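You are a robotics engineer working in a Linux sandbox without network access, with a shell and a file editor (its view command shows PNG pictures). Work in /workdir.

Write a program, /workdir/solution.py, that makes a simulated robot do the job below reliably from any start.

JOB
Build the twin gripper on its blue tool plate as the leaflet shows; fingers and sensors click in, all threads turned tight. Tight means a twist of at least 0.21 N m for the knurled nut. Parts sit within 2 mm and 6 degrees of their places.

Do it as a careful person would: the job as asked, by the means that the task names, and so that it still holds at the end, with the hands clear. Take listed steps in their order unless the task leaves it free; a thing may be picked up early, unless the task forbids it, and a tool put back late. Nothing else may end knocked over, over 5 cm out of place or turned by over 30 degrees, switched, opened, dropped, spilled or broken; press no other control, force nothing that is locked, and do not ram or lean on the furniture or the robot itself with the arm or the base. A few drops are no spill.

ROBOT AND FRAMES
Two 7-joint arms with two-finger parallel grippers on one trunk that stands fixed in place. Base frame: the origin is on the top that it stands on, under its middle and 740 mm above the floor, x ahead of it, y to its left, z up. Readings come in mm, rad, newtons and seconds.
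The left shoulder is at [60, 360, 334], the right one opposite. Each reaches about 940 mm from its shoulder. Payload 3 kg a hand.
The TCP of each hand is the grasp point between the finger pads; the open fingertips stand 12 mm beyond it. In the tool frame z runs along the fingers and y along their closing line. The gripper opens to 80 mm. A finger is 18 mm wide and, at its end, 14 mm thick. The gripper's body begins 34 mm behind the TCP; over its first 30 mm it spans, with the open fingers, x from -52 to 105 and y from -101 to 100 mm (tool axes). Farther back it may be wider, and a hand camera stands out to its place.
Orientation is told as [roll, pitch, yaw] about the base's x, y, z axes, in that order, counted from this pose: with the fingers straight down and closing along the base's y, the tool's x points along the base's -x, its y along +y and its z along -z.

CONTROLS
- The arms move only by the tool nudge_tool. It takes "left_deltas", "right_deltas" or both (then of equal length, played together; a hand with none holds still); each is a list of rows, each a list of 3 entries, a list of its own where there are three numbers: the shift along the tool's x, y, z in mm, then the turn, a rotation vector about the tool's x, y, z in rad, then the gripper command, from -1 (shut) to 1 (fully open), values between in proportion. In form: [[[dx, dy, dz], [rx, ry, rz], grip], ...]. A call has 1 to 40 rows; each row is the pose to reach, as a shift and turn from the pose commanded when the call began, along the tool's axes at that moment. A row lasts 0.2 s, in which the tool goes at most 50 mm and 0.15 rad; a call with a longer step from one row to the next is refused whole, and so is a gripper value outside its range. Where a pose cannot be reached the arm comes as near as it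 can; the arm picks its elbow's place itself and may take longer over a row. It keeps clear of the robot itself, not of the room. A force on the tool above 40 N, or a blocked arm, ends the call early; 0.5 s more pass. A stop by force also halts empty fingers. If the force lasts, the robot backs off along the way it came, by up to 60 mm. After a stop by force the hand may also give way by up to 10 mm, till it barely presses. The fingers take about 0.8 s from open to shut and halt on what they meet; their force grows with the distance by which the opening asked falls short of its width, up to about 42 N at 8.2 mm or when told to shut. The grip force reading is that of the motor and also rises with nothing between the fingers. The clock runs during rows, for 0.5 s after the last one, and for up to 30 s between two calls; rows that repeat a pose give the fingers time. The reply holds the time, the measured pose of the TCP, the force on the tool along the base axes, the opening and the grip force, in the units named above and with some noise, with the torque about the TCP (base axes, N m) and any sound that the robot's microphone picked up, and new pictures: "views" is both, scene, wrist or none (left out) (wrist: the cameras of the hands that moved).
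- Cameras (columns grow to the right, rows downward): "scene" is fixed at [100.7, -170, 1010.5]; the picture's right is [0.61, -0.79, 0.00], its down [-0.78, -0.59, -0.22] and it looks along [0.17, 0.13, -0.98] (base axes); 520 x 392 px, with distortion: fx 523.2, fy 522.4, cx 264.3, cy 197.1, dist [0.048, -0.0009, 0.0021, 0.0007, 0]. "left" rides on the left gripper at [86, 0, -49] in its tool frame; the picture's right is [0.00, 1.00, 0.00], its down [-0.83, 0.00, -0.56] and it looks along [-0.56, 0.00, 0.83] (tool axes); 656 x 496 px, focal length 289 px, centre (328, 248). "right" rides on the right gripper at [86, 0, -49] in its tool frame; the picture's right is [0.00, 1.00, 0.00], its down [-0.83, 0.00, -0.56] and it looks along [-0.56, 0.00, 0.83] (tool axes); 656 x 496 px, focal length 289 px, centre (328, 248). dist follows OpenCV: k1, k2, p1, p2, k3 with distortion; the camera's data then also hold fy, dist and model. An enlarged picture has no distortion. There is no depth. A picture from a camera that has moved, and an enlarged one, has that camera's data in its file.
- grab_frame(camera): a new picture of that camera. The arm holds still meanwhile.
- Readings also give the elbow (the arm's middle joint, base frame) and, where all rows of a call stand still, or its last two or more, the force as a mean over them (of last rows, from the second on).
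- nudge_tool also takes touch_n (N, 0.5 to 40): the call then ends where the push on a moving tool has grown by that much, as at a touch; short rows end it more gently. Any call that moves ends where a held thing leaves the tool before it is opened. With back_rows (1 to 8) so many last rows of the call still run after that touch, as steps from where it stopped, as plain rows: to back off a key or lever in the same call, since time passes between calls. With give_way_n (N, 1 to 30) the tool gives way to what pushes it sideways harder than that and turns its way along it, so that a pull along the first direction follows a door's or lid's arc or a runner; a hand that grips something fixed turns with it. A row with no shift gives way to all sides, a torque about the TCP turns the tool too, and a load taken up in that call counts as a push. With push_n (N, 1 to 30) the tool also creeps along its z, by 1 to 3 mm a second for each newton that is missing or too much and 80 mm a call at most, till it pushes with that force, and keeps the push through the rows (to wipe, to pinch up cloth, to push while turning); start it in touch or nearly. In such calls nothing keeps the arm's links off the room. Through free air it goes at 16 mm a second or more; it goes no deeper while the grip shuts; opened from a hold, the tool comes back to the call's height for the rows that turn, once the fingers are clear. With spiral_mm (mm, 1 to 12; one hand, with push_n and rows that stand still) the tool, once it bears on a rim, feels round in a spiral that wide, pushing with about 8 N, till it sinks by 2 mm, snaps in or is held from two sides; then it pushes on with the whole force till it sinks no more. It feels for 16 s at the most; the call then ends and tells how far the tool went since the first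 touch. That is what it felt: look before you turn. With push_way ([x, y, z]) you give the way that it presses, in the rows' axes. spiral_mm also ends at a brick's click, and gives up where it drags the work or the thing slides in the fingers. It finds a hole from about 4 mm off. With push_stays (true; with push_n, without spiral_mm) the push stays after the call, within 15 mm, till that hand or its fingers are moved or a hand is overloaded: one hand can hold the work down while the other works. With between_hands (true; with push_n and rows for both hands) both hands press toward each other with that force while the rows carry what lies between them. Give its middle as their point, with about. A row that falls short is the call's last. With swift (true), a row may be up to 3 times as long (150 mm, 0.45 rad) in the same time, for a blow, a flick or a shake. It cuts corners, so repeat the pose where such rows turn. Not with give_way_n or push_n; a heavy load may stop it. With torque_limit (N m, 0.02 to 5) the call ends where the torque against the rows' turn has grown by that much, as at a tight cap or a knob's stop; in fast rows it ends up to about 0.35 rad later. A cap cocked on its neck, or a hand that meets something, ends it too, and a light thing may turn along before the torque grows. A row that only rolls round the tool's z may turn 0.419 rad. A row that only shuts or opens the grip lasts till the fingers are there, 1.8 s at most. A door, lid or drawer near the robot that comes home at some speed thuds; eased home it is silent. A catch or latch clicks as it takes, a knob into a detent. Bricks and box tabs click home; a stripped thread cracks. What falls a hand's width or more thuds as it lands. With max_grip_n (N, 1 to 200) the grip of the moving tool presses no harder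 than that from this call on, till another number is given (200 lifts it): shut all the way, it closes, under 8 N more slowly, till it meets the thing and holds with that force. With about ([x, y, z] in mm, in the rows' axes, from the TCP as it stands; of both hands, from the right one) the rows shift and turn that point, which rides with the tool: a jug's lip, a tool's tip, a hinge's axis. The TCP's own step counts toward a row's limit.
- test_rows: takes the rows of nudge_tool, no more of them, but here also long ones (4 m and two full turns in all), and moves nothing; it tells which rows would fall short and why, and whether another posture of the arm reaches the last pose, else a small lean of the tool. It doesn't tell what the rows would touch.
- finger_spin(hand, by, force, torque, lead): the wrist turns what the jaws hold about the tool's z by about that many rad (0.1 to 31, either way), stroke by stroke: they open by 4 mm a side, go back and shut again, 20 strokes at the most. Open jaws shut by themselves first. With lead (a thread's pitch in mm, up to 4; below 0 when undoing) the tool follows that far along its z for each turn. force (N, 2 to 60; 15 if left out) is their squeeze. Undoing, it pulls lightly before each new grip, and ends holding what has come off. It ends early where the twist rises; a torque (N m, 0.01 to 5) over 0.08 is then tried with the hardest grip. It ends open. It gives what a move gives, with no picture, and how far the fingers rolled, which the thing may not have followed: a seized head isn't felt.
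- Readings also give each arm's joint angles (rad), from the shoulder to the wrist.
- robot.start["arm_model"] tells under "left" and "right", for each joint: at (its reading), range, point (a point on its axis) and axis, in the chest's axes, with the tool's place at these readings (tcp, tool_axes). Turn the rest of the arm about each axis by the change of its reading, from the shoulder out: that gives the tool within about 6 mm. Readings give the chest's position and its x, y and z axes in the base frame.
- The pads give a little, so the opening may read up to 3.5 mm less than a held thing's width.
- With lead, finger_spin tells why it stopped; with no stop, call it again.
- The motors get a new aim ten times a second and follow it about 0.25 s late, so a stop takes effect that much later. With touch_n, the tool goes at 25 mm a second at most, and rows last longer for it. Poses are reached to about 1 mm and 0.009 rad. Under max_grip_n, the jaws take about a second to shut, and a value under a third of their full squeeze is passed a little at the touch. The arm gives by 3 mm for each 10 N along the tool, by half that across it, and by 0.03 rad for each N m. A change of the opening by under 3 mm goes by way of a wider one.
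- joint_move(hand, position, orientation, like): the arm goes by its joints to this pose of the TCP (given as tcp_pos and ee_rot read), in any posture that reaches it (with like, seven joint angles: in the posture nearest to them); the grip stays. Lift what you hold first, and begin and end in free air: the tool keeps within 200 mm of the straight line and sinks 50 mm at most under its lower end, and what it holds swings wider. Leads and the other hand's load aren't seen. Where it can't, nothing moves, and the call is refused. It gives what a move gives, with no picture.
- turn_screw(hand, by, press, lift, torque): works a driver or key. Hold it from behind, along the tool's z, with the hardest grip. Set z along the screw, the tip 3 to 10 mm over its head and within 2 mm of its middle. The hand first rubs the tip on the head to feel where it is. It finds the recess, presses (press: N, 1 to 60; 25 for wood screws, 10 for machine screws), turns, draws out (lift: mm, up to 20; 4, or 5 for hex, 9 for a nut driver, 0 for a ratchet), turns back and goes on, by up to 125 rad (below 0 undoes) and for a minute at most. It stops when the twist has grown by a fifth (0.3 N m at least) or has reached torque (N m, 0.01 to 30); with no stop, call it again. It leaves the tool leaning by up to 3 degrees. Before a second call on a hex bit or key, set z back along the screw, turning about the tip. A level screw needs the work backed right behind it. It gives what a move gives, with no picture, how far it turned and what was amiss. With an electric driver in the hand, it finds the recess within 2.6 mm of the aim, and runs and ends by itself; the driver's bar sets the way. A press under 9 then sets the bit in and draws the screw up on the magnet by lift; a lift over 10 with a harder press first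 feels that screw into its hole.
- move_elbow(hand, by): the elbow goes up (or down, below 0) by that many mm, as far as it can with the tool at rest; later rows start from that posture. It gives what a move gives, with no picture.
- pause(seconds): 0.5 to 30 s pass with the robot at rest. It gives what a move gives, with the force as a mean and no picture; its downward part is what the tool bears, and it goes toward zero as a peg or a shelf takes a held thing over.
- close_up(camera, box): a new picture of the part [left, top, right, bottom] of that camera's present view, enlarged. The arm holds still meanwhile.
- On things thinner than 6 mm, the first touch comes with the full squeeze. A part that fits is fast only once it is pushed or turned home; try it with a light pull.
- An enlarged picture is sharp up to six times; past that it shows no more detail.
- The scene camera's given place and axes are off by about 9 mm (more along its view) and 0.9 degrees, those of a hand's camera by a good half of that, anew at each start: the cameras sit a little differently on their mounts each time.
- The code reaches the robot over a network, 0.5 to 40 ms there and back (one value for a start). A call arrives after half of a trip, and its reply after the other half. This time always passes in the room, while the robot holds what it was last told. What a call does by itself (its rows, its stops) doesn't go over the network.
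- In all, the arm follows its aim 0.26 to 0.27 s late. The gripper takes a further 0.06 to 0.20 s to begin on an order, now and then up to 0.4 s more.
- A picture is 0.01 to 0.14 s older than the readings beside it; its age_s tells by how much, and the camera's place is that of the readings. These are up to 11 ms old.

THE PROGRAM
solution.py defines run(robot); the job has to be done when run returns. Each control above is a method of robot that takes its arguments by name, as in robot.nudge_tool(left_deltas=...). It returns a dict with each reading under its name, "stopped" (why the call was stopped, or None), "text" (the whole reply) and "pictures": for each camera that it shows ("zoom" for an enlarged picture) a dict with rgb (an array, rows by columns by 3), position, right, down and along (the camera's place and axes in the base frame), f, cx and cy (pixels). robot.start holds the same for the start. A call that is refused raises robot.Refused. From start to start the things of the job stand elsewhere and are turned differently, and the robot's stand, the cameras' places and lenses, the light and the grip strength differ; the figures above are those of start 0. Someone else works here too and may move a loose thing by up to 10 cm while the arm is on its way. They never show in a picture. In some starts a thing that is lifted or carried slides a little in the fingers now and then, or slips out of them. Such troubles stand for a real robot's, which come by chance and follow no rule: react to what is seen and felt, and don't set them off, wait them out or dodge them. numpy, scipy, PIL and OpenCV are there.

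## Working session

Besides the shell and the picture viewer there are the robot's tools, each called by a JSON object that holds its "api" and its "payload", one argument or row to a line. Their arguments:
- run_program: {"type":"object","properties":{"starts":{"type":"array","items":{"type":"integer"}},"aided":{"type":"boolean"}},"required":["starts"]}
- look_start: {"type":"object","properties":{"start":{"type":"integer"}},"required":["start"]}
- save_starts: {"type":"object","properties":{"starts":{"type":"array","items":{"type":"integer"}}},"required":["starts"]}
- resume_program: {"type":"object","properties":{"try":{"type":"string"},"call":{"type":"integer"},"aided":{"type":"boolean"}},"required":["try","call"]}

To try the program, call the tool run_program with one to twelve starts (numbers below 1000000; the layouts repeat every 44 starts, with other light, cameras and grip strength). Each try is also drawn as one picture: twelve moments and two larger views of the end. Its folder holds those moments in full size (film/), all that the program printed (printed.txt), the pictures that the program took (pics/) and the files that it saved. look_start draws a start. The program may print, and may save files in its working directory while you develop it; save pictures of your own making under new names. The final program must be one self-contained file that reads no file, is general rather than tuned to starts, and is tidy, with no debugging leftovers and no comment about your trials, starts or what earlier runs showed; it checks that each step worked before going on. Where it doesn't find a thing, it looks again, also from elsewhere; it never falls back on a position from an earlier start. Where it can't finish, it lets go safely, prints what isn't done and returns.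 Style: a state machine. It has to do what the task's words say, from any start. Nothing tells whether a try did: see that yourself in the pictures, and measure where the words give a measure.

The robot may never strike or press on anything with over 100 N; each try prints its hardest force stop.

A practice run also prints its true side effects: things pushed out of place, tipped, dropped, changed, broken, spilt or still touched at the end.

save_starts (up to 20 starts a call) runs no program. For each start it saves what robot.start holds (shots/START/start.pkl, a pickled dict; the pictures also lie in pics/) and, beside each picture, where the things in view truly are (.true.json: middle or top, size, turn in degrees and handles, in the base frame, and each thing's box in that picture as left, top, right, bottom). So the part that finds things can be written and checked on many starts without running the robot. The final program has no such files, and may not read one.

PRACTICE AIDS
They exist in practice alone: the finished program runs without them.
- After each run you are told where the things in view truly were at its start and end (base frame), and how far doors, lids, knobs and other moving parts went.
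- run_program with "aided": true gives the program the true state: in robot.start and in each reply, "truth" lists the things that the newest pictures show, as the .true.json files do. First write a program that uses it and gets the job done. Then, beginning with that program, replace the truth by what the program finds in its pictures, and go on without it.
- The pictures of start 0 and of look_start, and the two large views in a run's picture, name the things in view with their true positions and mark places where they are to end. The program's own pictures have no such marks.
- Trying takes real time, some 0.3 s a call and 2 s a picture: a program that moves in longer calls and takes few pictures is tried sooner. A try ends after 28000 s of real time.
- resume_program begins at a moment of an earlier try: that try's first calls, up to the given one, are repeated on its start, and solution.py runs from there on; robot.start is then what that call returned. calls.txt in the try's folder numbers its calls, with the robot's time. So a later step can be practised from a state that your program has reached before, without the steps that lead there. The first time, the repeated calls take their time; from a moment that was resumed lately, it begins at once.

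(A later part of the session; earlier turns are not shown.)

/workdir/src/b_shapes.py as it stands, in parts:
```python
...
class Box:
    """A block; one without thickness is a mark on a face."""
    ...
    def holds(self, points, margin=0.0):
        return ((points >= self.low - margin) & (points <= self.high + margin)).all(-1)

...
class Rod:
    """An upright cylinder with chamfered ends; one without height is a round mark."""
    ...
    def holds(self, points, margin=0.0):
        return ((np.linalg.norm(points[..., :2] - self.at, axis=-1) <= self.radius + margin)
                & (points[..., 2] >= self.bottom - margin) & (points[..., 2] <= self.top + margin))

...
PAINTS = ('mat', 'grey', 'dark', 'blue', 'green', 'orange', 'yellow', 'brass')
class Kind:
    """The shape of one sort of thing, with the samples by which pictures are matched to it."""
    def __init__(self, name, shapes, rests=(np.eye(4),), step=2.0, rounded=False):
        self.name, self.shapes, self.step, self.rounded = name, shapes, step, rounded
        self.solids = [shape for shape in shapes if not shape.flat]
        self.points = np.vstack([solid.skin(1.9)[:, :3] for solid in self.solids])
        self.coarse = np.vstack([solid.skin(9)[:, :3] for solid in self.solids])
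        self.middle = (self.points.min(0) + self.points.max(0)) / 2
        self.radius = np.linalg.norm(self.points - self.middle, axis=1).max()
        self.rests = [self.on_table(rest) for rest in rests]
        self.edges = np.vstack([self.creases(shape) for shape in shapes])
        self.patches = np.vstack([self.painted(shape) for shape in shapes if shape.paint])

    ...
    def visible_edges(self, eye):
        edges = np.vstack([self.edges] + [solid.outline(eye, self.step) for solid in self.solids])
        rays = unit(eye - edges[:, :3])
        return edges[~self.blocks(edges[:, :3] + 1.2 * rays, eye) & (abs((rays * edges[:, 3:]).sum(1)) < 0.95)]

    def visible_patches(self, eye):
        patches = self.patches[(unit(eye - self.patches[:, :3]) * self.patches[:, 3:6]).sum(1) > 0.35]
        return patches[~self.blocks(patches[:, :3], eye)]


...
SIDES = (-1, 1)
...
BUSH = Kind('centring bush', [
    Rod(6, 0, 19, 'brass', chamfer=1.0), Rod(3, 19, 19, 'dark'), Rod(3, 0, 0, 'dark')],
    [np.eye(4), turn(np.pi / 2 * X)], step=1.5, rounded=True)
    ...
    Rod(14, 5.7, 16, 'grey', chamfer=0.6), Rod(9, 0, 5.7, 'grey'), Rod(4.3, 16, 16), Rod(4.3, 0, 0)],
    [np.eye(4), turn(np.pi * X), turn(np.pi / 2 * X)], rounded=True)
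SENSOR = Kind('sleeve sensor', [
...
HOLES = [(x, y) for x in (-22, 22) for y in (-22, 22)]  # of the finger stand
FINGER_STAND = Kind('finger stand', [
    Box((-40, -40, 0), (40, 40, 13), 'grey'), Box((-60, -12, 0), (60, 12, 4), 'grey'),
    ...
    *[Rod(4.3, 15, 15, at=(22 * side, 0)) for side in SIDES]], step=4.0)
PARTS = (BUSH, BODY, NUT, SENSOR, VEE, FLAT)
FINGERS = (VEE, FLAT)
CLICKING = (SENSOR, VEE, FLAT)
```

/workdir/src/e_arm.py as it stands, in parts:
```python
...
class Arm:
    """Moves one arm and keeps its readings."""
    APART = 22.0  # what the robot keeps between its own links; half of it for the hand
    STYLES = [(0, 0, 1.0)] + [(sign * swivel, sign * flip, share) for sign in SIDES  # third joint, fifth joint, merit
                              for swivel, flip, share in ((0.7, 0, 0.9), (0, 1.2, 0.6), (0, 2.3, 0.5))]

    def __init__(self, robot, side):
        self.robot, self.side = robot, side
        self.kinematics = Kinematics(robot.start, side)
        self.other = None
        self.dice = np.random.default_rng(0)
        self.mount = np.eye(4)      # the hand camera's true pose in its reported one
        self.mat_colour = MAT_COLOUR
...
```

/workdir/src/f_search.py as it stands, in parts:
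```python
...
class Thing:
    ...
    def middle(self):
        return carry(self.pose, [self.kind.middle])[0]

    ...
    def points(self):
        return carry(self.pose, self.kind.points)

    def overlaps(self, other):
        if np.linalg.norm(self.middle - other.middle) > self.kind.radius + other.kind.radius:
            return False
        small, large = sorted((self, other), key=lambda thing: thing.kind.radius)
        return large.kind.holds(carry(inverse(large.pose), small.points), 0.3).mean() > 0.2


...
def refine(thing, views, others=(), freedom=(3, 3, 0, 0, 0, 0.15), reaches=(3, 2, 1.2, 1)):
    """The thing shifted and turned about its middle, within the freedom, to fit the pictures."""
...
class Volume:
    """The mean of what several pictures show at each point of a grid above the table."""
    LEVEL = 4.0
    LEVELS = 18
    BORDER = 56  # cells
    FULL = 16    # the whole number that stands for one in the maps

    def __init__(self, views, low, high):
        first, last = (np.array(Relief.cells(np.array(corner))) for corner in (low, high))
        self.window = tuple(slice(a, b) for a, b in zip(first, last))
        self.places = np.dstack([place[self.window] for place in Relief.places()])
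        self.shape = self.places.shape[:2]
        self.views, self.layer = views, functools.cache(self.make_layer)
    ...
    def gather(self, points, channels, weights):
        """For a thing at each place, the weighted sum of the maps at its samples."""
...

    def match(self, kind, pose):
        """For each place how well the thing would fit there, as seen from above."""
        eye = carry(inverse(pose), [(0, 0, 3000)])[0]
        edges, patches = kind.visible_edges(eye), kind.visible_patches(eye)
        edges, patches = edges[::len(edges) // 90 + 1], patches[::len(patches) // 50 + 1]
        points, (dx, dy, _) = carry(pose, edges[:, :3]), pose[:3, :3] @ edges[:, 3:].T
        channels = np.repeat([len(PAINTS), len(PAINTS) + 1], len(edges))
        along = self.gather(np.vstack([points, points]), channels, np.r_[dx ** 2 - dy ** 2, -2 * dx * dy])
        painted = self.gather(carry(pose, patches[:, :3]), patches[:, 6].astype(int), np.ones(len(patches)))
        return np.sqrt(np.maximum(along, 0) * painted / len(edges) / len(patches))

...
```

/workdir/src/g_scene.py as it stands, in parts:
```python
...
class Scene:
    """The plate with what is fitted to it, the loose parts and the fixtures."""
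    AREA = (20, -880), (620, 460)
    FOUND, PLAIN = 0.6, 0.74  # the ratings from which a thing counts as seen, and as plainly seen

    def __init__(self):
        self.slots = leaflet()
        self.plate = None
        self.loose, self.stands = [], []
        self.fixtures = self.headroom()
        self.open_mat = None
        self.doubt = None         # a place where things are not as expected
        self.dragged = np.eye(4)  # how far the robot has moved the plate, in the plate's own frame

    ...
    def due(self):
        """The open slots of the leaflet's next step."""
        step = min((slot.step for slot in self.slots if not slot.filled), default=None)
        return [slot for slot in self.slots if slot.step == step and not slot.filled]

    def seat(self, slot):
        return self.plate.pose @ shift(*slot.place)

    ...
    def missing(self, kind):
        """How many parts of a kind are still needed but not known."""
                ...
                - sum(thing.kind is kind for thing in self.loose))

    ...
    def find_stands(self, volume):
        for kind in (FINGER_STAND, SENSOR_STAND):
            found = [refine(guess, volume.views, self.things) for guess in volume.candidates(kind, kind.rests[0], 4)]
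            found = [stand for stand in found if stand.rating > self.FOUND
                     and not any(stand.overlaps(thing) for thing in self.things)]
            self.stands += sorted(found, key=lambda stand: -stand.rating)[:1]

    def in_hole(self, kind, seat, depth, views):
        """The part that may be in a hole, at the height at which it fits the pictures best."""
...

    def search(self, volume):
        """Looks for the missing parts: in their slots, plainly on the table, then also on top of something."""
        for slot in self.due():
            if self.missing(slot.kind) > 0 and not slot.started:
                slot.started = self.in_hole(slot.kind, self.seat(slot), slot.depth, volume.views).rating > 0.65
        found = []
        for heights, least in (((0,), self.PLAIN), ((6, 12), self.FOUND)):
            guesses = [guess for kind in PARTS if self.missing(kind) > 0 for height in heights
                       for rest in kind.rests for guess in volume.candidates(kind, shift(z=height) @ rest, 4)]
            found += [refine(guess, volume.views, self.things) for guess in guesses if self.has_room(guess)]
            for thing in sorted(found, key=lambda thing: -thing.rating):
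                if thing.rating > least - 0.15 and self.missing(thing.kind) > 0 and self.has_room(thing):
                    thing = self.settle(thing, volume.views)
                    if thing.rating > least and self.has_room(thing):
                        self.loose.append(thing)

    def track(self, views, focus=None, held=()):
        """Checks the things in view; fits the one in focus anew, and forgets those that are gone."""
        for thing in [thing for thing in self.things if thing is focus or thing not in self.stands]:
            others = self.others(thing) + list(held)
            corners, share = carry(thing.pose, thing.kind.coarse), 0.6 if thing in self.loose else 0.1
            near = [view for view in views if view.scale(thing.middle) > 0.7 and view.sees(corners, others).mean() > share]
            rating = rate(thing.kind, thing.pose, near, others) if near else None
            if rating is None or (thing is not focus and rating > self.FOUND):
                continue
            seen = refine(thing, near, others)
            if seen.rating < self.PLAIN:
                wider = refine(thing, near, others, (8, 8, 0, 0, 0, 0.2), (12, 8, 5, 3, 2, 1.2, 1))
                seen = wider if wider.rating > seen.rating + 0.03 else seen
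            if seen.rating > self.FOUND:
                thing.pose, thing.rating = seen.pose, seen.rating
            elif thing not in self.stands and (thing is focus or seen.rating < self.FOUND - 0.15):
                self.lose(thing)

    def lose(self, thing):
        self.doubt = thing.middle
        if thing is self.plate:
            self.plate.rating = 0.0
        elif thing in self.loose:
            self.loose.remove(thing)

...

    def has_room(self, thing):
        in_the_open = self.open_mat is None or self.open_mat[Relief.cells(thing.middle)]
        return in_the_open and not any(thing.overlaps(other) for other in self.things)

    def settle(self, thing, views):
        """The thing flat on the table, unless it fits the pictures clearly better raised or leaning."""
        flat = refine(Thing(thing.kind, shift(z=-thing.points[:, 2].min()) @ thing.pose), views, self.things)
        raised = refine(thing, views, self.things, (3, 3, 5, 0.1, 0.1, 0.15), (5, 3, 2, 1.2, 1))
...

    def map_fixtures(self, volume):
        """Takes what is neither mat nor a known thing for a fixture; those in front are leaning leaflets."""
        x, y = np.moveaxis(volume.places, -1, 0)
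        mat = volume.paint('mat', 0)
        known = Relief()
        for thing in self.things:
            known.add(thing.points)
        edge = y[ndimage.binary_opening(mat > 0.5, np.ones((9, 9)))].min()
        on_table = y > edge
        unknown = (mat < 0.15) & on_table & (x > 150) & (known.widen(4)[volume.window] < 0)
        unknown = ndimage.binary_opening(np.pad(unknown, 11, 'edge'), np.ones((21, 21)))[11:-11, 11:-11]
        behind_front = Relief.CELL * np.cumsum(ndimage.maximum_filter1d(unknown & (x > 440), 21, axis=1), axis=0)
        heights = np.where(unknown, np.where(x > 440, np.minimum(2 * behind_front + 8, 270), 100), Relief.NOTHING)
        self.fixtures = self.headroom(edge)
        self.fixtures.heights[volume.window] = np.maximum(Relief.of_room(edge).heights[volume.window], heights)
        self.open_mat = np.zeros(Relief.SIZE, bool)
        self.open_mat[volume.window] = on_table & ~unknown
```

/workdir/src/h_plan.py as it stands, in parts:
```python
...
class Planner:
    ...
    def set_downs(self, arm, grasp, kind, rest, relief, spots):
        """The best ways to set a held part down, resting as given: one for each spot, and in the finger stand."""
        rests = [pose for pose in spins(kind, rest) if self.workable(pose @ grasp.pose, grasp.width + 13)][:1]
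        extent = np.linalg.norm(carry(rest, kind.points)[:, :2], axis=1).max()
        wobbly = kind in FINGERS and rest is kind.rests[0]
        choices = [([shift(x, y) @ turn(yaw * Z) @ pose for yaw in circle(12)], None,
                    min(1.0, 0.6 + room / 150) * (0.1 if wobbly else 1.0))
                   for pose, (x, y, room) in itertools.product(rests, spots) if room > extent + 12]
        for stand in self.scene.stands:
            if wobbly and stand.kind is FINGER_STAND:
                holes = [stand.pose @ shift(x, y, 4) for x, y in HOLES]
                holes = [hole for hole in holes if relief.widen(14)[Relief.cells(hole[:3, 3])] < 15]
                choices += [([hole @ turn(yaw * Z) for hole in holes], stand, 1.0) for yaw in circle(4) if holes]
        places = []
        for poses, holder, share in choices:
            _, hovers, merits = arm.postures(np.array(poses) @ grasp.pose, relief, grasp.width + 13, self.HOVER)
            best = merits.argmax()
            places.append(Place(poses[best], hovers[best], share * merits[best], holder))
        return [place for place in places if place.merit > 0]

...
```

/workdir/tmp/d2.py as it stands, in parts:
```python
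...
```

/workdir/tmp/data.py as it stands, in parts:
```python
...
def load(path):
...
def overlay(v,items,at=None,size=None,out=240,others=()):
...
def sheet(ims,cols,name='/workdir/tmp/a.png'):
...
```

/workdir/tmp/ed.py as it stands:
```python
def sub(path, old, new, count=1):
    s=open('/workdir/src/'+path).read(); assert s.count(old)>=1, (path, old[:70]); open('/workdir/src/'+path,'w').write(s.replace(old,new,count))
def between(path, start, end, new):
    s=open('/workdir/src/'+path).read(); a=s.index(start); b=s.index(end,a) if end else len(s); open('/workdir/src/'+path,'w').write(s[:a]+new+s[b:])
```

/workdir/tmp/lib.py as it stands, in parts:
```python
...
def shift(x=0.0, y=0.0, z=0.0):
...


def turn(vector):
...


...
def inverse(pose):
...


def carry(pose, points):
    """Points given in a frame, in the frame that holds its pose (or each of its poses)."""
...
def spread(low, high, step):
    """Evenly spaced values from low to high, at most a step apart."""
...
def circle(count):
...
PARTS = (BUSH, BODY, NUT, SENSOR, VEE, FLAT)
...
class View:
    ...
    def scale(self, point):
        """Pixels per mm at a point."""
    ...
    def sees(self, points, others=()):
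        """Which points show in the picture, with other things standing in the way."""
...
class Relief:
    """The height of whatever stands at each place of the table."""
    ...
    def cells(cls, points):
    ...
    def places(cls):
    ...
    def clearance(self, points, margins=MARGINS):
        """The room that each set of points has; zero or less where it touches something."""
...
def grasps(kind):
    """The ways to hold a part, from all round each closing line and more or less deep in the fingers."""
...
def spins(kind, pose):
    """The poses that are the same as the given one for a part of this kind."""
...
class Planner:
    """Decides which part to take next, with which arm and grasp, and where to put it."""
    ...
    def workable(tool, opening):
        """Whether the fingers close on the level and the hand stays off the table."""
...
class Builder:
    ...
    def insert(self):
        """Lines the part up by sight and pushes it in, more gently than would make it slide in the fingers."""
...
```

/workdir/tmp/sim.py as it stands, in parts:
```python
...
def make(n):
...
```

```bash
cd /workdir; python - <<'E'
import sys; sys.path.insert(0,'tmp')
from ed import *
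between('b_shapes.py',"FINGER_STAND = Kind(","PARTS = (",'''STAND_FEET = [Box((-62, -12, 0), (62, 12, 3.3), 'grey'), *[Rod(5, 3.3, 5.5, at=(52 * side, 0)) for side in SIDES]]
FINGER_STAND = Kind('finger stand', [
    Box((-40, -40, 0), (40, 40, 15.8), 'grey'), *STAND_FEET,
    *[Box((x - 4.6, y - 4.6, 15.8), (x + 4.6, y + 4.6, 15.8)) for x, y in HOLES]], step=4.0)
SENSOR_STAND = Kind('sensor stand', [
    Box((-40, -15, 0), (40, 15, 15.8), 'grey'), *STAND_FEET,
    *[Rod(4.7, 15.8, 15.8, at=(22 * side, 0)) for side in SIDES]], step=4.0)
''')
sub('h_plan.py',"shift(x, y, 4) for x, y in HOLES","shift(x, y, 7) for x, y in HOLES")
sub('h_plan.py',"[Relief.cells(hole[:3, 3])] < 15]","[Relief.cells(hole[:3, 3])] < 18]")
E
grep -n -B2 -A25 "== inspect" runs/022_start2/log.txt | cut -c1-150 | head -70; grep -n -B8 -A3 "did not get" runs/022_start2/log.txt | cut -c1-170; grep -n -B6 -A1 "did not reach" runs/022_start6/log.txt | cut -c1-170
```

```text
555-      seated flat finger dz -0.67 r=0.95 true [61.0, 114.0] yaw 0.0 off 1
556-== choose call 466 t=942 real=1618
557:== inspect call 466 t=942 real=1618
558-      seated gripper body dz 0.53 r=0.73 true [12.0, 70.0] yaw 0.0 off 0
559-      seated gripper body dz 0.22 r=0.88 true [12.0, 70.0] yaw 0.0 off 0
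560-      seated knurled nut dz -0.47 r=0.81 true [20.0, 36.0] yaw 176.0 off 1
561-      seated knurled nut dz 7.40 r=0.57 true [20.0, 36.0] yaw -77.0 off 0
562-      seated sleeve sensor dz -0.64 r=0.89 true [4.0, 62.0] yaw 2.0 off 1
563-      seated sleeve sensor dz -0.64 r=0.88 true [4.0, 62.0] yaw -91.0 off 1
564-      seated vee finger dz -0.77 r=0.89 true [61.0, 114.0] yaw 1.0 off 0
565-      seated vee finger dz -0.52 r=0.91 true [61.0, 114.0] yaw -1.0 off 0
566-      seated flat finger dz -0.32 r=0.91 true [61.0, 114.0] yaw 0.0 off 0
567-      seated flat finger dz -0.55 r=0.93 true [61.0, 114.0] yaw 0.0 off 0
568-== choose call 472 t=951 real=1638
569-== finish call 472 t=951 real=1639
570-   !! not done: the knurled nut on the right
93-   PLAN left gripper body at [140. 131.  29.] up1.0 lean 0 w28 open 41 m0.28 q[-0.3  0.2  1.6  2.8  2.6 -0.4 -1.6] -> the gripper body on the right m0.84 stroke 0 cpu 
94-== approach call 104 t=190 real=516
95-   mv#107  tool [  60.7  877.2 -267.6   -0.1   -0.2  -10.2] F [ 0.  -0.4  0.5] w40.3 sq0  head pan, tilt: [-0.354, 1.201]
96-== grip call 111 t=207 real=532
97-   mv#111  tool [281.4 221.  -38.5   0.1   0.4  16.6] F [ 0.8 -0.6 -0.2] w40.3 sq0  head pan, tilt: [-0.354, 1.201]
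98-   mv#112 touch6 tool [281.4 220.9  11.1  -0.1   0.4  16.6] F [ 0.4  0.3 -0.3] w40.3 sq0  head pan, tilt: [-0.354, 1.201]
99-   mv#113 max_g200 tool [281.2 221.   11.2  -0.1   0.4  16.6] F [ 0.  -0.8  0.2] w0.0 sq24  head pan, tilt: [-0.354, 1.201]
100-   LOST gripper body [140. 131.  29.] true [76.0, 113.0, 29.0] tilt 0
101:   !! grip: the fingers did not get the gripper body
102-== recover call 114 t=212 real=537
103-   mv#115  tool [281.9 220.4 -43.6  -0.    0.2  16.7] F [0.1 0.4 0.2] w0.0 sq24  head pan, tilt: [-0.354, 1.201]
104-== choose call 116 t=215 real=538
68-== choose call 101 t=217 real=549
69-   PLAN left gripper body at [157. 186.  29.] up1.0 lean 0 w28 open 41 m0.44 q[ 2.7  0.3 -1.7  2.8 -2.5 -0.4 -0.2] -> the gripper body on the right m0.84 stroke 0 cpu 
70-== approach call 101 t=217 real=555
71-== grip call 108 t=241 real=576
72-   mv#109 touch6 tool [ 322.5 -180.9  -16.    -0.3   -0.2  123.5] F [ 0.7  0.5 -0.3] w40.8 sq0 row 7 (left): the arm was blocked (arm near the ro
73-   LOST gripper body [158. 187.  29.] true [157.0, 186.0, 29.0] tilt 0
74:   !! grip: the fingers did not reach the gripper body
75-== recover call 110 t=245 real=579
--
80-== choose call 126 t=285 real=638
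81-   PLAN left gripper body at [158. 186.  29.] up1.0 lean 0 w46 open 59 m0.38 q[ 2.7  0.3 -1.7  2.8 -2.5 -0.4  1.3] -> the gripper body on the right m0.95 stroke 0 cpu 
82-== approach call 126 t=285 real=658
83-== grip call 130 t=322 real=681
84-   mv#131 touch6 tool [181.  322.6 -23.8   0.    0.4 123.6] F [-0.6 -0.4 -0.3] w58.6 sq0 row 6 (left): the arm was blocked (arm near the ro
85-   LOST gripper body [157. 186.  29.] true [157.0, 186.0, 29.0] tilt 0
86:   !! grip: the fingers did not reach the gripper body
87-== recover call 132 t=326 real=685
```

```bash
cd /workdir; tail -32 runs/022_start41/log.txt | cut -c1-170; tail -22 runs/022_start43/log.txt | cut -c1-170
```

```text
== choose call 195 t=332 real=680
== find call 195 t=332 real=681
      seated centring bush dz -3.07 r=0.42 true [6.0, 28.0] yaw 28.0 off 3
      seated centring bush dz -2.28 r=0.14 true [6.0, 28.0] yaw 28.0 off 106
   stock plate0.94 nut0.92 nut0.90 vee0.87 body0.86 sensor0.86 body0.85 sensor0.84 vee0.83 bush0.80 flat0.79 flat0.82 stand0.88 stand0.82 missing ['centring bush']
== choose call 218 t=370 real=732
== find call 218 t=370 real=732
      seated centring bush dz -2.70 r=0.39 true [6.0, 28.0] yaw 28.0 off 3
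      seated centring bush dz -1.47 r=0.15 true [6.0, 28.0] yaw 28.0 off 106
   stock plate0.94 nut0.92 nut0.90 vee0.87 body0.86 sensor0.86 body0.85 sensor0.84 vee0.83 bush0.80 flat0.79 flat0.82 stand0.88 stand0.82 missing ['centring bush']
== choose call 241 t=411 real=780
== find call 241 t=411 real=780
      seated centring bush dz -2.30 r=0.42 true [6.0, 28.0] yaw 28.0 off 3
      seated centring bush dz 0.38 r=0.10 true [6.0, 28.0] yaw 28.0 off 106
   stock plate0.94 nut0.92 nut0.90 vee0.87 body0.86 sensor0.86 body0.85 sensor0.84 vee0.83 bush0.80 flat0.79 flat0.82 stand0.88 stand0.82 missing ['centring bush']
== choose call 264 t=448 real=829
== find call 264 t=448 real=829
   stock plate0.94 nut0.92 nut0.90 vee0.87 body0.86 sensor0.86 body0.85 sensor0.84 vee0.83 bush0.80 flat0.79 flat0.82 stand0.88 stand0.82 missing ['centring bush']
== give_up call 264 t=448 real=829
== finish call 264 t=448 real=829
   !! not done: the centring bush on the left
   !! not done: the centring bush on the right
   !! not done: the gripper body on the left
   !! not done: the gripper body on the right
   !! not done: the knurled nut on the left
   !! not done: the knurled nut on the right
   !! not done: the sleeve sensor on the left
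   !! not done: the sleeve sensor on the right
   !! not done: the vee finger on the left
   !! not done: the vee finger on the right
   !! not done: the flat finger on the left
   !! not done: the flat finger on the right
      plate d [-0.4 -0.1] -0.0 r=0.95
   mv#89  part-place [ 0.4 -0.4 10.8] F [ 0.1 -0.1 -0.1] w10.6 sq42 
   mv#90 touch18 part-place [-0.  -0.3  0.3] F [-0.4  0.6  2.1] w10.6 sq42 row 17 (right): touch was asked; the commanded pos
== release call 91 t=181 real=544
   mv#91  part-place [-0.  -0.3  0.3] F [-0.1  0.   0.1] w18.8 sq0 
   mv#92  tool [ -2.1   1.2 -56.5   0.    0.5  -0.3] F [ 0.6  0.2 -0.2] w18.8 sq0 
== check call 93 t=184 real=546
      plate d [-0.7 -0.4] -0.1 r=0.94
      seated centring bush dz -0.43 r=0.72 true [3.0, 22.0] yaw -54.0 off 1
== choose call 94 t=184 real=548
== finish call 94 t=184 real=637
   !! not done: the centring bush on the left
   !! not done: the gripper body on the left
   !! not done: the gripper body on the right
   !! not done: the knurled nut on the left
   !! not done: the knurled nut on the right
   !! not done: the sleeve sensor on the left
   !! not done: the sleeve sensor on the right
   !! not done: the vee finger on the left
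   !! not done: the vee finger on the right
   !! not done: the flat finger on the left
   !! not done: the flat finger on the right
```

```bash
cd /workdir; sed -n '8,62p' runs/022_start41/log.txt | grep -v "^==" | cut -c1-170; echo; grep -v "^==" runs/022_start43/log.txt | sed -n 3,14p | cut -c1-190; cd tmp; python seq.py 022_start2 104 113 | cut -c1-150;  python - <<'E'
import pickle
log=pickle.load(open('/workdir/runs/022_start2/log.pkl','rb'))
for i in range(100,125):
    r=log[i][2]
    if isinstance(r,dict): print(i,log[i][0],[t['centre'] for t in r.get('truth') or [] if t['name']=='gripper body'])
E
```

```text
   !! calibrate: no free way for the right arm
   mounts [('right', '[-1.23  0.61  8.4 ] [-0.3 -0.1 -0.2]')]
   !! calibrate: no free way for the right arm
   mounts [('right', '[-1.23  0.61  8.4 ] [-0.3 -0.1 -0.2]')]
   !! survey: no free way for the right arm
   !! survey: no free way for the right arm
   mounts [('right', '[-1.23  0.61  8.4 ] [-0.3 -0.1 -0.2]'), ('left', '[ -0.63  -1.4  -13.32] [ 0.6 -0.2 -0.1]')]
      seated centring bush dz -2.20 r=0.16 true [0.0, 19.0] yaw -153.0 off 177
      seated centring bush dz -0.81 r=0.09 true [0.0, 19.0] yaw 21.0 off 125
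   stock plate0.94 nut0.92 nut0.90 vee0.87 body0.86 sensor0.86 bush0.86 body0.85 sensor0.84 vee0.83 bush0.80 flat0.79 flat0.82 stand0.88 stand0.82 missing []
   PLAN left centring bush at [322. -94.  10.] up1.0 lean 0 w12 open 25 m0.69 q[ 1.   0.3 -0.   2.3 -0.   0.5 -1.3] -> the centring bush on the left m0.42 stroke 0 cpu 48
      hold [-0.9  0.1 -0.  -0.   0.   0. ] s=0.83 true-est [-1.2  0.2 -0.6] tilt 0
      plate d [ 1.  -0.1] -0.0 r=0.94
   mv#138  part-place [-0.5  1.2 16.9] F [ 0.5 -0.6  0.6] w0.0 sq27 
   !! insert: the centring bush is not in the fingers
   mv#140  tool [  1.2   1.  -16.8  -0.2  -0.1  -0.3] F [-0.5  1.   0.1] w0.0 sq27 row 1 (left): the held thing left the tool; the co
      seated centring bush dz -1.19 r=0.34 true [6.0, 28.0] yaw 28.0 off 3
      seated centring bush dz -2.87 r=0.16 true [6.0, 28.0] yaw 28.0 off 106
   stock plate0.94 nut0.92 nut0.90 vee0.87 body0.86 sensor0.86 body0.85 sensor0.84 vee0.83 bush0.80 flat0.79 flat0.82 stand0.88 stand0.82 missing ['centring bush']
      seated centring bush dz -0.75 r=0.39 true [6.0, 28.0] yaw 28.0 off 3
      seated centring bush dz -2.78 r=0.16 true [6.0, 28.0] yaw 28.0 off 106
   stock plate0.94 nut0.92 nut0.90 vee0.87 body0.86 sensor0.86 body0.85 sensor0.84 vee0.83 bush0.80 flat0.79 flat0.82 stand0.88 stand0.82 missing ['centring bush']
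      seated centring bush dz -1.28 r=0.42 true [6.0, 28.0] yaw 28.0 off 3
      seated centring bush dz 0.38 r=0.10 true [6.0, 28.0] yaw 28.0 off 106
   stock plate0.94 nut0.92 nut0.90 vee0.87 body0.86 sensor0.86 body0.85 sensor0.84 vee0.83 bush0.80 flat0.79 flat0.82 stand0.88 stand0.82 missing ['centring bush']
      seated centring bush dz -3.07 r=0.42 true [6.0, 28.0] yaw 28.0 off 3
      seated centring bush dz -2.28 r=0.14 true [6.0, 28.0] yaw 28.0 off 106
   stock plate0.94 nut0.92 nut0.90 vee0.87 body0.86 sensor0.86 body0.85 sensor0.84 vee0.83 bush0.80 flat0.79 flat0.82 stand0.88 stand0.82 missing ['centring bush']

      seated centring bush dz -1.76 r=0.18 true [0.0, 19.0] yaw -162.0 off 140
   stock plate0.93 nut0.89 nut0.86 sensor0.86 bush0.85 body0.84 vee0.84 bush0.83 sensor0.83 body0.81 vee0.80 flat0.80 flat0.76 stand0.88 stand0.88 missing []
   PLAN left centring bush at [ 370. -134.   10.] up1.0 lean 0 w12 open 25 m0.70 q[ 1.   0.5  0.   2.1  0.   0.6 -0.8] -> the centring bush on the left m0.42 stroke 0 cpu 35
   !! deliver: the centring bush is not in the fingers
   mv#60  tool [ 50.5 233.9 -72.   -0.2   0.3  20.2] F [0.1 0.5 0.2] w0.0 sq32 row 1 (left): the held thing left the tool; the co
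      seated centring bush dz -1.95 r=0.14 true [0.0, 13.0] yaw -157.0 off 240
      seated centring bush dz -5.70 r=0.26 true [0.0, 13.0] yaw -157.0 off 138
   stock plate0.93 nut0.89 nut0.86 sensor0.86 bush0.85 body0.84 vee0.84 sensor0.83 body0.81 vee0.80 flat0.80 flat0.76 bush0.69 stand0.88 stand0.88 missing []
   PLAN right centring bush at [ 460. -368.   10.] up1.0 lean 0 w12 open 25 m0.69 q[-0.   0.1 -0.   2.7  0.   0.3 -0. ] -> the centring bush on the right m0.15 stroke 0 cpu 35
      hold [ 0.3 -0.   0.  -0.  -0.   0. ] s=0.89 true-est [ 0.3 -0.4  0.2] tilt 0
      plate d [-0.5 -0.6] 0.0 r=0.95
   mv#87  part-place [ 0.8  1.1 17.8] F [-0.1 -0.1  0.5] w10.6 sq42 
104 approach joint_move right pos [328. -61. 250.] q [ 0.78 -0.32  0.07  2.64  0.    0.84 -0.75] F [-0.  0. -0.] w53 head pan, tilt: [-0.354, 1.201]
105 approach joint_move right pos [ 532. -385.  262.] q [ 0.76 -0.15 -0.84  2.37  0.02  0.94 -0.79] F [-0. -1.  0.] w53 head pan, tilt: [-0.354, 1.201
106 approach joint_move right pos [ 355. -817.  320.] q [ 0.65 -0.01 -1.65  2.1  -0.01  1.04 -0.8 ] F [-0. -0. -0.] w53 head pan, tilt: [-0.354, 1.201
107 approach nudge_tool left pos [354. 818. 321.] q [-0.18 -0.   -0.82  2.1   0.    1.04 -0.8 ] F [ 0. -0.  0.] w40 head pan, tilt: [-0.354, 1.201]
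108 approach joint_move left pos [484. 143. 249.] q [-0.26 -0.2   0.6   2.58  1.32  0.76 -1.21] F [-1. -0.  0.] w40 head pan, tilt: [-0.354, 1.201]
109 approach joint_move left pos [148. 158. 116.] q [-0.29  0.23  1.64  2.79  2.56 -0.43 -1.51] F [ 0.  1. -0.] w40 head pan, tilt: [-0.354, 1.201]
110 approach grab_frame left
111 grip nudge_tool left pos [147. 157.  91.] q [ 0.05  0.25  1.33  2.81  2.43 -0.36 -1.36] F [ 1. -1. -0.] w40 head pan, tilt: [-0.354, 1.201]
112 grip nudge_tool left pos [147. 157.  42.] q [ 0.9   0.24  0.59  2.89  1.97 -0.13 -0.76] F [ 0.  0. -0.] w40 head pan, tilt: [-0.354, 1.201]
113 grip nudge_tool left pos [148. 157.  42.] q [ 0.91  0.24  0.58  2.89  1.97 -0.13 -0.76] F [ 0. -1.  0.] w0 head pan, tilt: [-0.354, 1.201]
100 nudge_tool [[329.0, -88.0, 41.0], [141.0, 131.0, 29.0]]
101 nudge_tool [[329.0, -88.0, 41.0], [141.0, 131.0, 29.0]]
102 nudge_tool [[329.0, -88.0, 41.0], [141.0, 131.0, 29.0]]
103 grab_frame [[329.0, -88.0, 41.0], [141.0, 131.0, 29.0]]
104 joint_move [[329.0, -88.0, 41.0], [141.0, 131.0, 29.0]]
105 joint_move [[329.0, -88.0, 41.0], [141.0, 131.0, 29.0]]
106 joint_move [[329.0, -88.0, 41.0], [141.0, 131.0, 29.0]]
107 nudge_tool [[329.0, -88.0, 41.0], [141.0, 131.0, 29.0]]
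108 joint_move [[329.0, -88.0, 41.0], [141.0, 131.0, 29.0]]
109 joint_move [[329.0, -88.0, 41.0], [141.0, 131.0, 29.0]]
110 grab_frame [[329.0, -88.0, 41.0], [141.0, 131.0, 29.0]]
111 nudge_tool [[329.0, -88.0, 41.0], [86.0, 116.0, 29.0]]
112 nudge_tool [[329.0, -88.0, 41.0], [76.0, 113.0, 29.0]]
113 nudge_tool [[329.0, -88.0, 41.0], [76.0, 113.0, 29.0]]
114 pause [[329.0, -88.0, 41.0], [76.0, 113.0, 29.0]]
115 nudge_tool [[329.0, -88.0, 41.0], [76.0, 113.0, 29.0]]
116 nudge_tool [[329.0, -88.0, 41.0], [76.0, 113.0, 29.0]]
117 nudge_tool [[329.0, -88.0, 41.0], [76.0, 113.0, 29.0]]
118 joint_move [[329.0, -88.0, 41.0], [76.0, 113.0, 29.0]]
119 joint_move [[329.0, -88.0, 41.0], [76.0, 113.0, 29.0]]
120 close_up [[329.0, -88.0, 41.0], [76.0, 113.0, 29.0]]
121 joint_move [[329.0, -88.0, 41.0], [76.0, 113.0, 29.0]]
122 close_up [[329.0, -88.0, 41.0], [76.0, 113.0, 29.0]]
123 joint_move [[329.0, -88.0, 41.0], [76.0, 113.0, 29.0]]
124 close_up [[329.0, -88.0, 41.0], [76.0, 113.0, 29.0]]
```

```bash
cd /workdir; python - <<'E'
import sys; sys.path.insert(0,'tmp')
from ed import *
sub('e_arm.py',"((0.7, 0, 0.9), (0, 1.2, 0.6), (0, 2.3, 0.5))]","((0.7, 0, 0.9), (0, 1.2, 0.45), (0, 2.3, 0.3))]")
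E
cd tmp; cat > lb.py <<'E'
from d2 import *
# for each kind and rest: which grasps work both there and upright (on the mat / 16 up)
for kind in PARTS:
    G=grasps(kind)
    def ok(g,rest,h=0): return any(Planner.workable(shift(z=h)@p@g.pose,g.width+13) for p in spins(kind,rest))
    up=[g for g in G if ok(g,kind.rests[0])]; up16=[g for g in G if ok(g,kind.rests[0],16)]
    for i,rest in enumerate(kind.rests[1:],1):
        here=[g for g in G if ok(g,rest)]
        f=lambda L:sorted({(round(g.lean*57.3),g.width,round(g.merit,2)) for g in L if g in here},key=lambda t:-t[2])[:5]
        print(kind.name,i,len(here),'mat',f(up),'| raised',f(up16))
E
python lb.py | sed 's/np.float64//g'
```

```text
centring bush 1 29 mat [] | raised [(68, 12, 0.4)]
gripper body 1 120 mat [(68, 28, 1.0), (38, 28, 1.0), (60, 28, 1.0), (68, 28, 0.7), (38, 28, 0.7)] | raised [(68, 28, 1.0), (38, 28, 1.0), (75, 28, 1.0), (60, 28, 1.0), (45, 28, 1.0)]
gripper body 2 120 mat [(68, 28, 1.0), (38, 28, 1.0), (60, 28, 1.0), (68, 28, 0.7), (38, 28, 0.7)] | raised [(45, 28, 1.0), (68, 28, 1.0), (38, 28, 1.0), (75, 28, 1.0), (60, 28, 1.0)]
gripper body 3 37 mat [(60, 46, 0.9), (38, 46, 0.63), (60, 46, 0.63), (38, 46, 0.36), (68, 46, 0.36)] | raised [(45, 46, 0.9), (60, 46, 0.9), (38, 46, 0.63), (45, 46, 0.63), (60, 46, 0.63)]
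gripper body 4 89 mat [] | raised []
gripper body 5 144 mat [(45, 46, 0.9), (23, 46, 0.9), (60, 46, 0.9), (15, 46, 0.9), (38, 46, 0.9)] | raised [(45, 46, 0.9), (23, 46, 0.9), (60, 46, 0.9), (15, 46, 0.9), (38, 46, 0.9)]
knurled nut 1 10 mat [] | raised []
knurled nut 2 89 mat [] | raised [(60, 28, 1.0), (38, 28, 0.7), (60, 28, 0.7), (60, 28, 0.4), (38, 28, 0.4)]
sleeve sensor 1 86 mat [(75, 14, 0.7), (75, 14, 0.56), (68, 14, 0.4), (75, 14, 0.4), (68, 14, 0.32)] | raised [(75, 14, 0.7), (75, 14, 0.56), (68, 14, 0.4), (53, 14, 0.4), (75, 14, 0.4)]
sleeve sensor 2 42 mat [] | raised []
vee finger 1 78 mat [(75, 8, 0.42), (68, 8, 0.42), (45, 8, 0.24), (60, 8, 0.24), (75, 8, 0.24)] | raised [(75, 8, 0.42), (68, 8, 0.42), (53, 8, 0.24), (45, 8, 0.24), (60, 8, 0.24)]
vee finger 2 78 mat [(75, 8, 0.42), (68, 8, 0.42), (45, 8, 0.24), (60, 8, 0.24), (75, 8, 0.24)] | raised [(75, 8, 0.42), (68, 8, 0.42), (53, 8, 0.24), (45, 8, 0.24), (60, 8, 0.24)]
vee finger 3 48 mat [(68, 16, 0.2), (75, 16, 0.16), (68, 16, 0.16)] | raised [(75, 16, 0.2), (68, 16, 0.2), (68, 16, 0.16), (75, 16, 0.16)]
vee finger 4 114 mat [(75, 16, 0.32), (75, 16, 0.16)] | raised [(75, 16, 0.7), (75, 16, 0.4), (75, 16, 0.32), (75, 16, 0.2), (75, 16, 0.16)]
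vee finger 5 145 mat [] | raised []
flat finger 1 78 mat [(75, 8, 0.42), (68, 8, 0.42), (45, 8, 0.24), (60, 8, 0.24), (75, 8, 0.24)] | raised [(75, 8, 0.42), (68, 8, 0.42), (53, 8, 0.24), (45, 8, 0.24), (60, 8, 0.24)]
flat finger 2 78 mat [(75, 8, 0.42), (68, 8, 0.42), (45, 8, 0.24), (60, 8, 0.24), (75, 8, 0.24)] | raised [(75, 8, 0.42), (68, 8, 0.42), (53, 8, 0.24), (45, 8, 0.24), (60, 8, 0.24)]
flat finger 3 48 mat [(68, 16, 0.2), (75, 16, 0.16), (68, 16, 0.16)] | raised [(75, 16, 0.2), (68, 16, 0.2), (68, 16, 0.16), (75, 16, 0.16)]
flat finger 4 114 mat [(75, 16, 0.32), (75, 16, 0.16)] | raised [(75, 16, 0.7), (75, 16, 0.4), (75, 16, 0.32), (75, 16, 0.2), (75, 16, 0.16)]
flat finger 5 145 mat [] | raised []
```

```bash
cd /workdir; for s in 1 2 5 6 7 9 14 24 26 41 42 43; do echo "start $s carries $(grep -c '== deliver' runs/022_start$s/log.txt) :" $(grep "!!" runs/022_start$s/log.txt | grep "left the tool\|not in the fingers\|has moved\|not where" | cut -c7-60 | tr '\n' '|') "lost:" $(grep -c LOST runs/022_start$s/log.txt); done; grep -h "hold \[" runs/022_start*/log.txt | awk '{gsub(/[\[\]]/," "); if (($4>2||$4<-2)) print}' | cut -c1-100 | awk 'NR%3==1' | head -20
```

```text
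start 1 carries 11 : lost: 1
start 2 carries 14 : lost: 1
start 5 carries 19 : deliver: the knurled nut is not in the fingers|deliver: the sleeve sensor is not in the fingers|set_down: the sleeve sensor is not in the fingers|deliver: stopped (right hand): the held thing left the|insert: the vee finger is not in the fingers| lost: 2
start 6 carries 13 : lost: 2
start 7 carries 3 : lost: 0
start 9 carries 0 : lost: 0
start 14 carries 27 : lost: 1
start 24 carries 7 : lost: 0
start 26 carries 6 : lost: 4
start 41 carries 1 : insert: the centring bush is not in the fingers| lost: 0
start 42 carries 8 : lost: 2
start 43 carries 2 : deliver: the centring bush is not in the fingers| lost: 0
      hold  -0.3 -0.5  4.2  0.   0.7 -0.1  s=0.89 true-est   0.4 -0.1  0.3  tilt 0
      hold   0.3  0.1  2.6 -0.1 -1.4  0.   s=0.86 true-est  -0.2 -0.3  0.3  tilt 2
      hold  -6.5 -0.   6.1 -0.  -0.7  0.   s=0.88 true-est  -1.2  0.3  1.4  tilt 1
      hold   0.2  0.1  7.1  0.   0.1 -0.   s=0.79 true-est  -0.7  0.8 -0.2  tilt 0
```

```bash
cd /workdir; cp -r src /workdir/tmp/src_022; python - <<'E'
import sys; sys.path.insert(0,'tmp')
from ed import *
# ---- search
sub('f_search.py',"    LEVELS = 18\n","    LEVELS = 33\n")
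sub('f_search.py','''    def overlaps(self, other):
        if np.linalg.norm(self.middle - other.middle) > self.kind.radius + other.kind.radius:
            return False
        small, large = sorted((self, other), key=lambda thing: thing.kind.radius)
        return large.kind.holds(carry(inverse(large.pose), small.points), 0.3).mean() > 0.2
''','''    def overlap(self, other):
        """The share of the smaller thing that is inside the larger one."""
        if np.linalg.norm(self.middle - other.middle) > self.kind.radius + other.kind.radius:
            return 0.0
        small, large = sorted((self, other), key=lambda thing: thing.kind.radius)
        return large.kind.holds(carry(inverse(large.pose), small.points), 0.3).mean()
''')
between('f_search.py',"    def match(self, kind, pose):",None,'''    def match(self, pose, edges, patches):
        """For each place how well a thing with these samples would fit there."""
        points, (dx, dy, _) = carry(pose, edges[:, :3]), pose[:3, :3] @ edges[:, 3:].T
        channels = np.repeat([len(PAINTS), len(PAINTS) + 1], len(edges))
        along = self.gather(np.vstack([points, points]), channels, np.r_[dx ** 2 - dy ** 2, -2 * dx * dy])
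        painted = self.gather(carry(pose, patches[:, :3]), patches[:, 6].astype(int), np.ones(len(patches)))
        return np.maximum(along, 0) * painted / np.float32(len(edges) * len(patches))

    def candidates(self, kind, rest, count):
        """The likeliest poses for a thing that rests in the given way, by what shows of it from above."""
        upright = kind.rounded and abs(rest[2, 2]) > 0.99
        poses = [turn(yaw * Z) @ rest for yaw in circle(1 if upright else int(np.clip(kind.radius, 16, 60)) // 2 * 2)]
        eye = carry(inverse(rest), [3000 * Z])[0]
        edges, patches = kind.visible_edges(eye), kind.visible_patches(eye)
        best, best_pose = np.zeros(self.shape, np.float32), np.zeros(self.shape, np.uint8)
        for number, pose in enumerate(poses):
            scores = self.match(pose, edges[::len(edges) // 90 + 1], patches[::len(patches) // 50 + 1])
            best_pose[scores > best] = number
            np.maximum(best, scores, out=best)
        peaks = np.argwhere((best == cv2.dilate(best, np.ones((7, 7), np.uint8))) & (best > 0.04))
        peaks = sorted(map(tuple, peaks), key=lambda peak: -best[peak])[:count]
        return [Thing(kind, shift(*self.places[peak]) @ poses[best_pose[peak]], np.sqrt(best[peak])) for peak in peaks]
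''')
sub('g_scene.py',"not any(stand.overlaps(thing) for thing in self.things)]","all(stand.overlap(thing) < 0.2 for thing in self.things)]")
between('g_scene.py',"    def search(self, volume):","    def track(self",'''    def search(self, volume):
        """Looks for the missing parts: in their slots, plainly on the table, then in any pose at all."""
        for slot in self.due():
            if self.missing(slot.kind) > 0 and not slot.started:
                slot.started = self.in_hole(slot.kind, self.seat(slot), slot.depth, volume.views).rating > 0.65
        found = []
        for finds, least in ((self.plain_finds, self.PLAIN), (self.odd_finds, self.FOUND)):
            found += [thing for kind in PARTS if self.missing(kind) > 0 for thing in finds(kind, volume)]
            for thing in sorted(found, key=lambda thing: -thing.rating):
                if thing.rating > least and self.missing(thing.kind) > 0 and self.has_room(thing):
                    self.loose.append(thing)

    def plain_finds(self, kind, volume):
        """What looks like such a part lying flat on the table, or a little raised if that fits clearly better."""
        for guess in [guess for rest in kind.rests for guess in volume.candidates(kind, rest, 4) if self.has_room(guess)]:
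            flat = refine(guess, volume.views, self.things)
            if flat.rating > self.FOUND:
                raised = refine(flat, volume.views, self.things, *self.ANY_WAY)
                yield raised if raised.rating > flat.rating + 0.04 and raised.points[:, 2].min() > -1.5 else flat

    def odd_finds(self, kind, volume):
        """What looks like such a part leaning on something or lying on top of it."""
        relief = self.relief()
        tried = [thing.middle for thing in self.loose if thing.kind is kind]
        tried += [Thing(kind, self.seat(slot)).middle for slot in self.slots if slot.kind is kind and slot.filled]

        def likely(guesses):
            guesses = sorted(guesses, key=lambda guess: -guess.rating)
            return (guess for guess in guesses if self.has_room(guess) and guess.points[:, 2].min() > -4
                    and min(guess.points[:, 2].min(), relief.clearance(guess.points, (14,))) < 10)

        hints = likely(guess for height in (0, 10, 20, 36, 70)[:5 if kind in CLICKING else 3] for rest in kind.rests
                       for guess in volume.candidates(kind, shift(z=height) @ rest, 5))
        hints = (hint for hint in hints if all(np.linalg.norm((hint.middle - old) * (1, 1, 0.3)) > 18 for old in tried))
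        for hint in itertools.islice(hints, 3):
            tried.append(hint.middle)
            near = Volume(volume.views, hint.middle[:2] - kind.radius - 16, hint.middle[:2] + kind.radius + 16)
            guesses = likely(guess for attitude in kind.attitudes for rise in (-7, 0, 7)
                             for guess in near.candidates(kind, shift(z=hint.middle[2] + rise) @ attitude, 1))
            found = [refine(guess, volume.views, self.things, *self.ANY_WAY) for guess in itertools.islice(guesses, 14)]
            for thing in likely(found):
                yield Thing(kind, thing.pose, thing.rating - 0.03)  # so free a fit is flattered
                if thing.rating > self.PLAIN and self.missing(kind) == 1:
                    return

''')
between('g_scene.py',"    def has_room(self, thing):","    def map_fixtures(self",'''    def has_room(self, thing):
        """Whether a thing can be there; it may stick in one of the plate's holes."""
        in_the_open = self.open_mat is None or self.open_mat[Relief.cells(thing.middle)]
        return in_the_open and all(thing.overlap(other) < (0.45 if other is self.plate and thing.kind is BUSH else 0.2)
                                   for other in self.things)

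''')
sub('g_scene.py','''and as plainly seen
''','''and as plainly seen
    ANY_WAY = (3, 3, 5, 0.15, 0.15, 0.15), (5, 3, 2, 1.2, 1)  # the freedom and the reaches of a fit that may lift and tip
''')
sub('b_shapes.py','''        self.edges = np.vstack([self.creases''','''        self.attitudes = [turn(tilt * X) @ turn(spin * Z) @ shift(*-self.middle) for tilt in spread(0, np.pi, 0.4)
                          for spin in circle(1 if rounded else max(1, round(12 * np.sin(tilt))))]
        self.edges = np.vstack([self.creases''')
sub('b_shapes.py',"[np.eye(4), turn(np.pi * X), turn(np.pi / 2 * X)], rounded=True)","[np.eye(4), turn(np.pi / 2 * X), turn(np.pi * X)], rounded=True)")
E
cd tmp; cat > t41.py <<'E'
from sim import *
run='022_start41'
arms,views,T=load(run); M=pickle.load(open(f'/workdir/runs/{run}/mounts.pkl','rb'))
for s,m in M.items(): arms[s].mount=m
_,S=make(f'/workdir/runs/{run}/last.pkl')
vs=[v for v in views if v.tag=='find']; print([(v.n,v.arm.side) for v in vs])
ims=[]
for group,lo,hi in ((vs[:3],None,None),([v for v in vs if 195<=v.n<218],*Scene.AREA)):
    place=S.seat(S.slots[0])[:3,3]
    vol=Volume(group,place[:2]-240 if lo is None else lo,place[:2]+240 if lo is None else hi); t0=time.time(); n=len(S.loose)
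    S.search(vol); print(time.time()-t0)
    for t in S.loose[n:]:
        print(t.kind.name,t.middle,t.rating,np.degrees(np.arccos(t.pose[2,2])),[(x['centre'],x['tilt']) for v in group[:1] for x in v.truth if x['name']==t.kind.name])
        for v in sorted(group,key=lambda v:-v.scale(t.middle)*v.sees([t.middle])[0])[:3]: ims.append(overlay(v,[(t.kind,t.pose)],t.middle,70,260))
    keep=S.loose[n:]; del S.loose[n:]
sheet(ims,3)
E
python t41.py
```

```text
[(147, 'right'), (149, 'right'), (151, 'right'), (153, 'right'), (155, 'right'), (157, 'right'), (159, 'right'), (163, 'left'), (165, 'left'), (167, 'left'), (169, 'left'), (171, 'left'), (176, 'right'), (178, 'right'), (180, 'right'), (182, 'right'), (186, 'left'), (188, 'left'), (190, 'left'), (192, 'left'), (194, 'left'), (199, 'right'), (201, 'right'), (203, 'right'), (205, 'right'), (209, 'left'), (211, 'left'), (213, 'left'), (215, 'left'), (217, 'left'), (222, 'right'), (224, 'right'), (226, 'right'), (228, 'right'), (232, 'left'), (234, 'left'), (236, 'left'), (238, 'left'), (240, 'left'), (245, 'right'), (247, 'right'), (249, 'right'), (251, 'right'), (255, 'left'), (257, 'left'), (259, 'left'), (261, 'left'), (263, 'left')]
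2.4316799640655518
centring bush [ 384.74 -333.87   33.76] 0.6967551694017353 178.53454068546915 [([191.0, -211.0, 17.0], 69), ([285.0, -32.0, 10.0], 0)]
6.091514348983765
centring bush [ 192.35 -211.66   16.29] 0.6162874587486465 113.17151561232397 [([191.0, -211.0, 17.0], 69), ([285.0, -32.0, 10.0], 0)]
```

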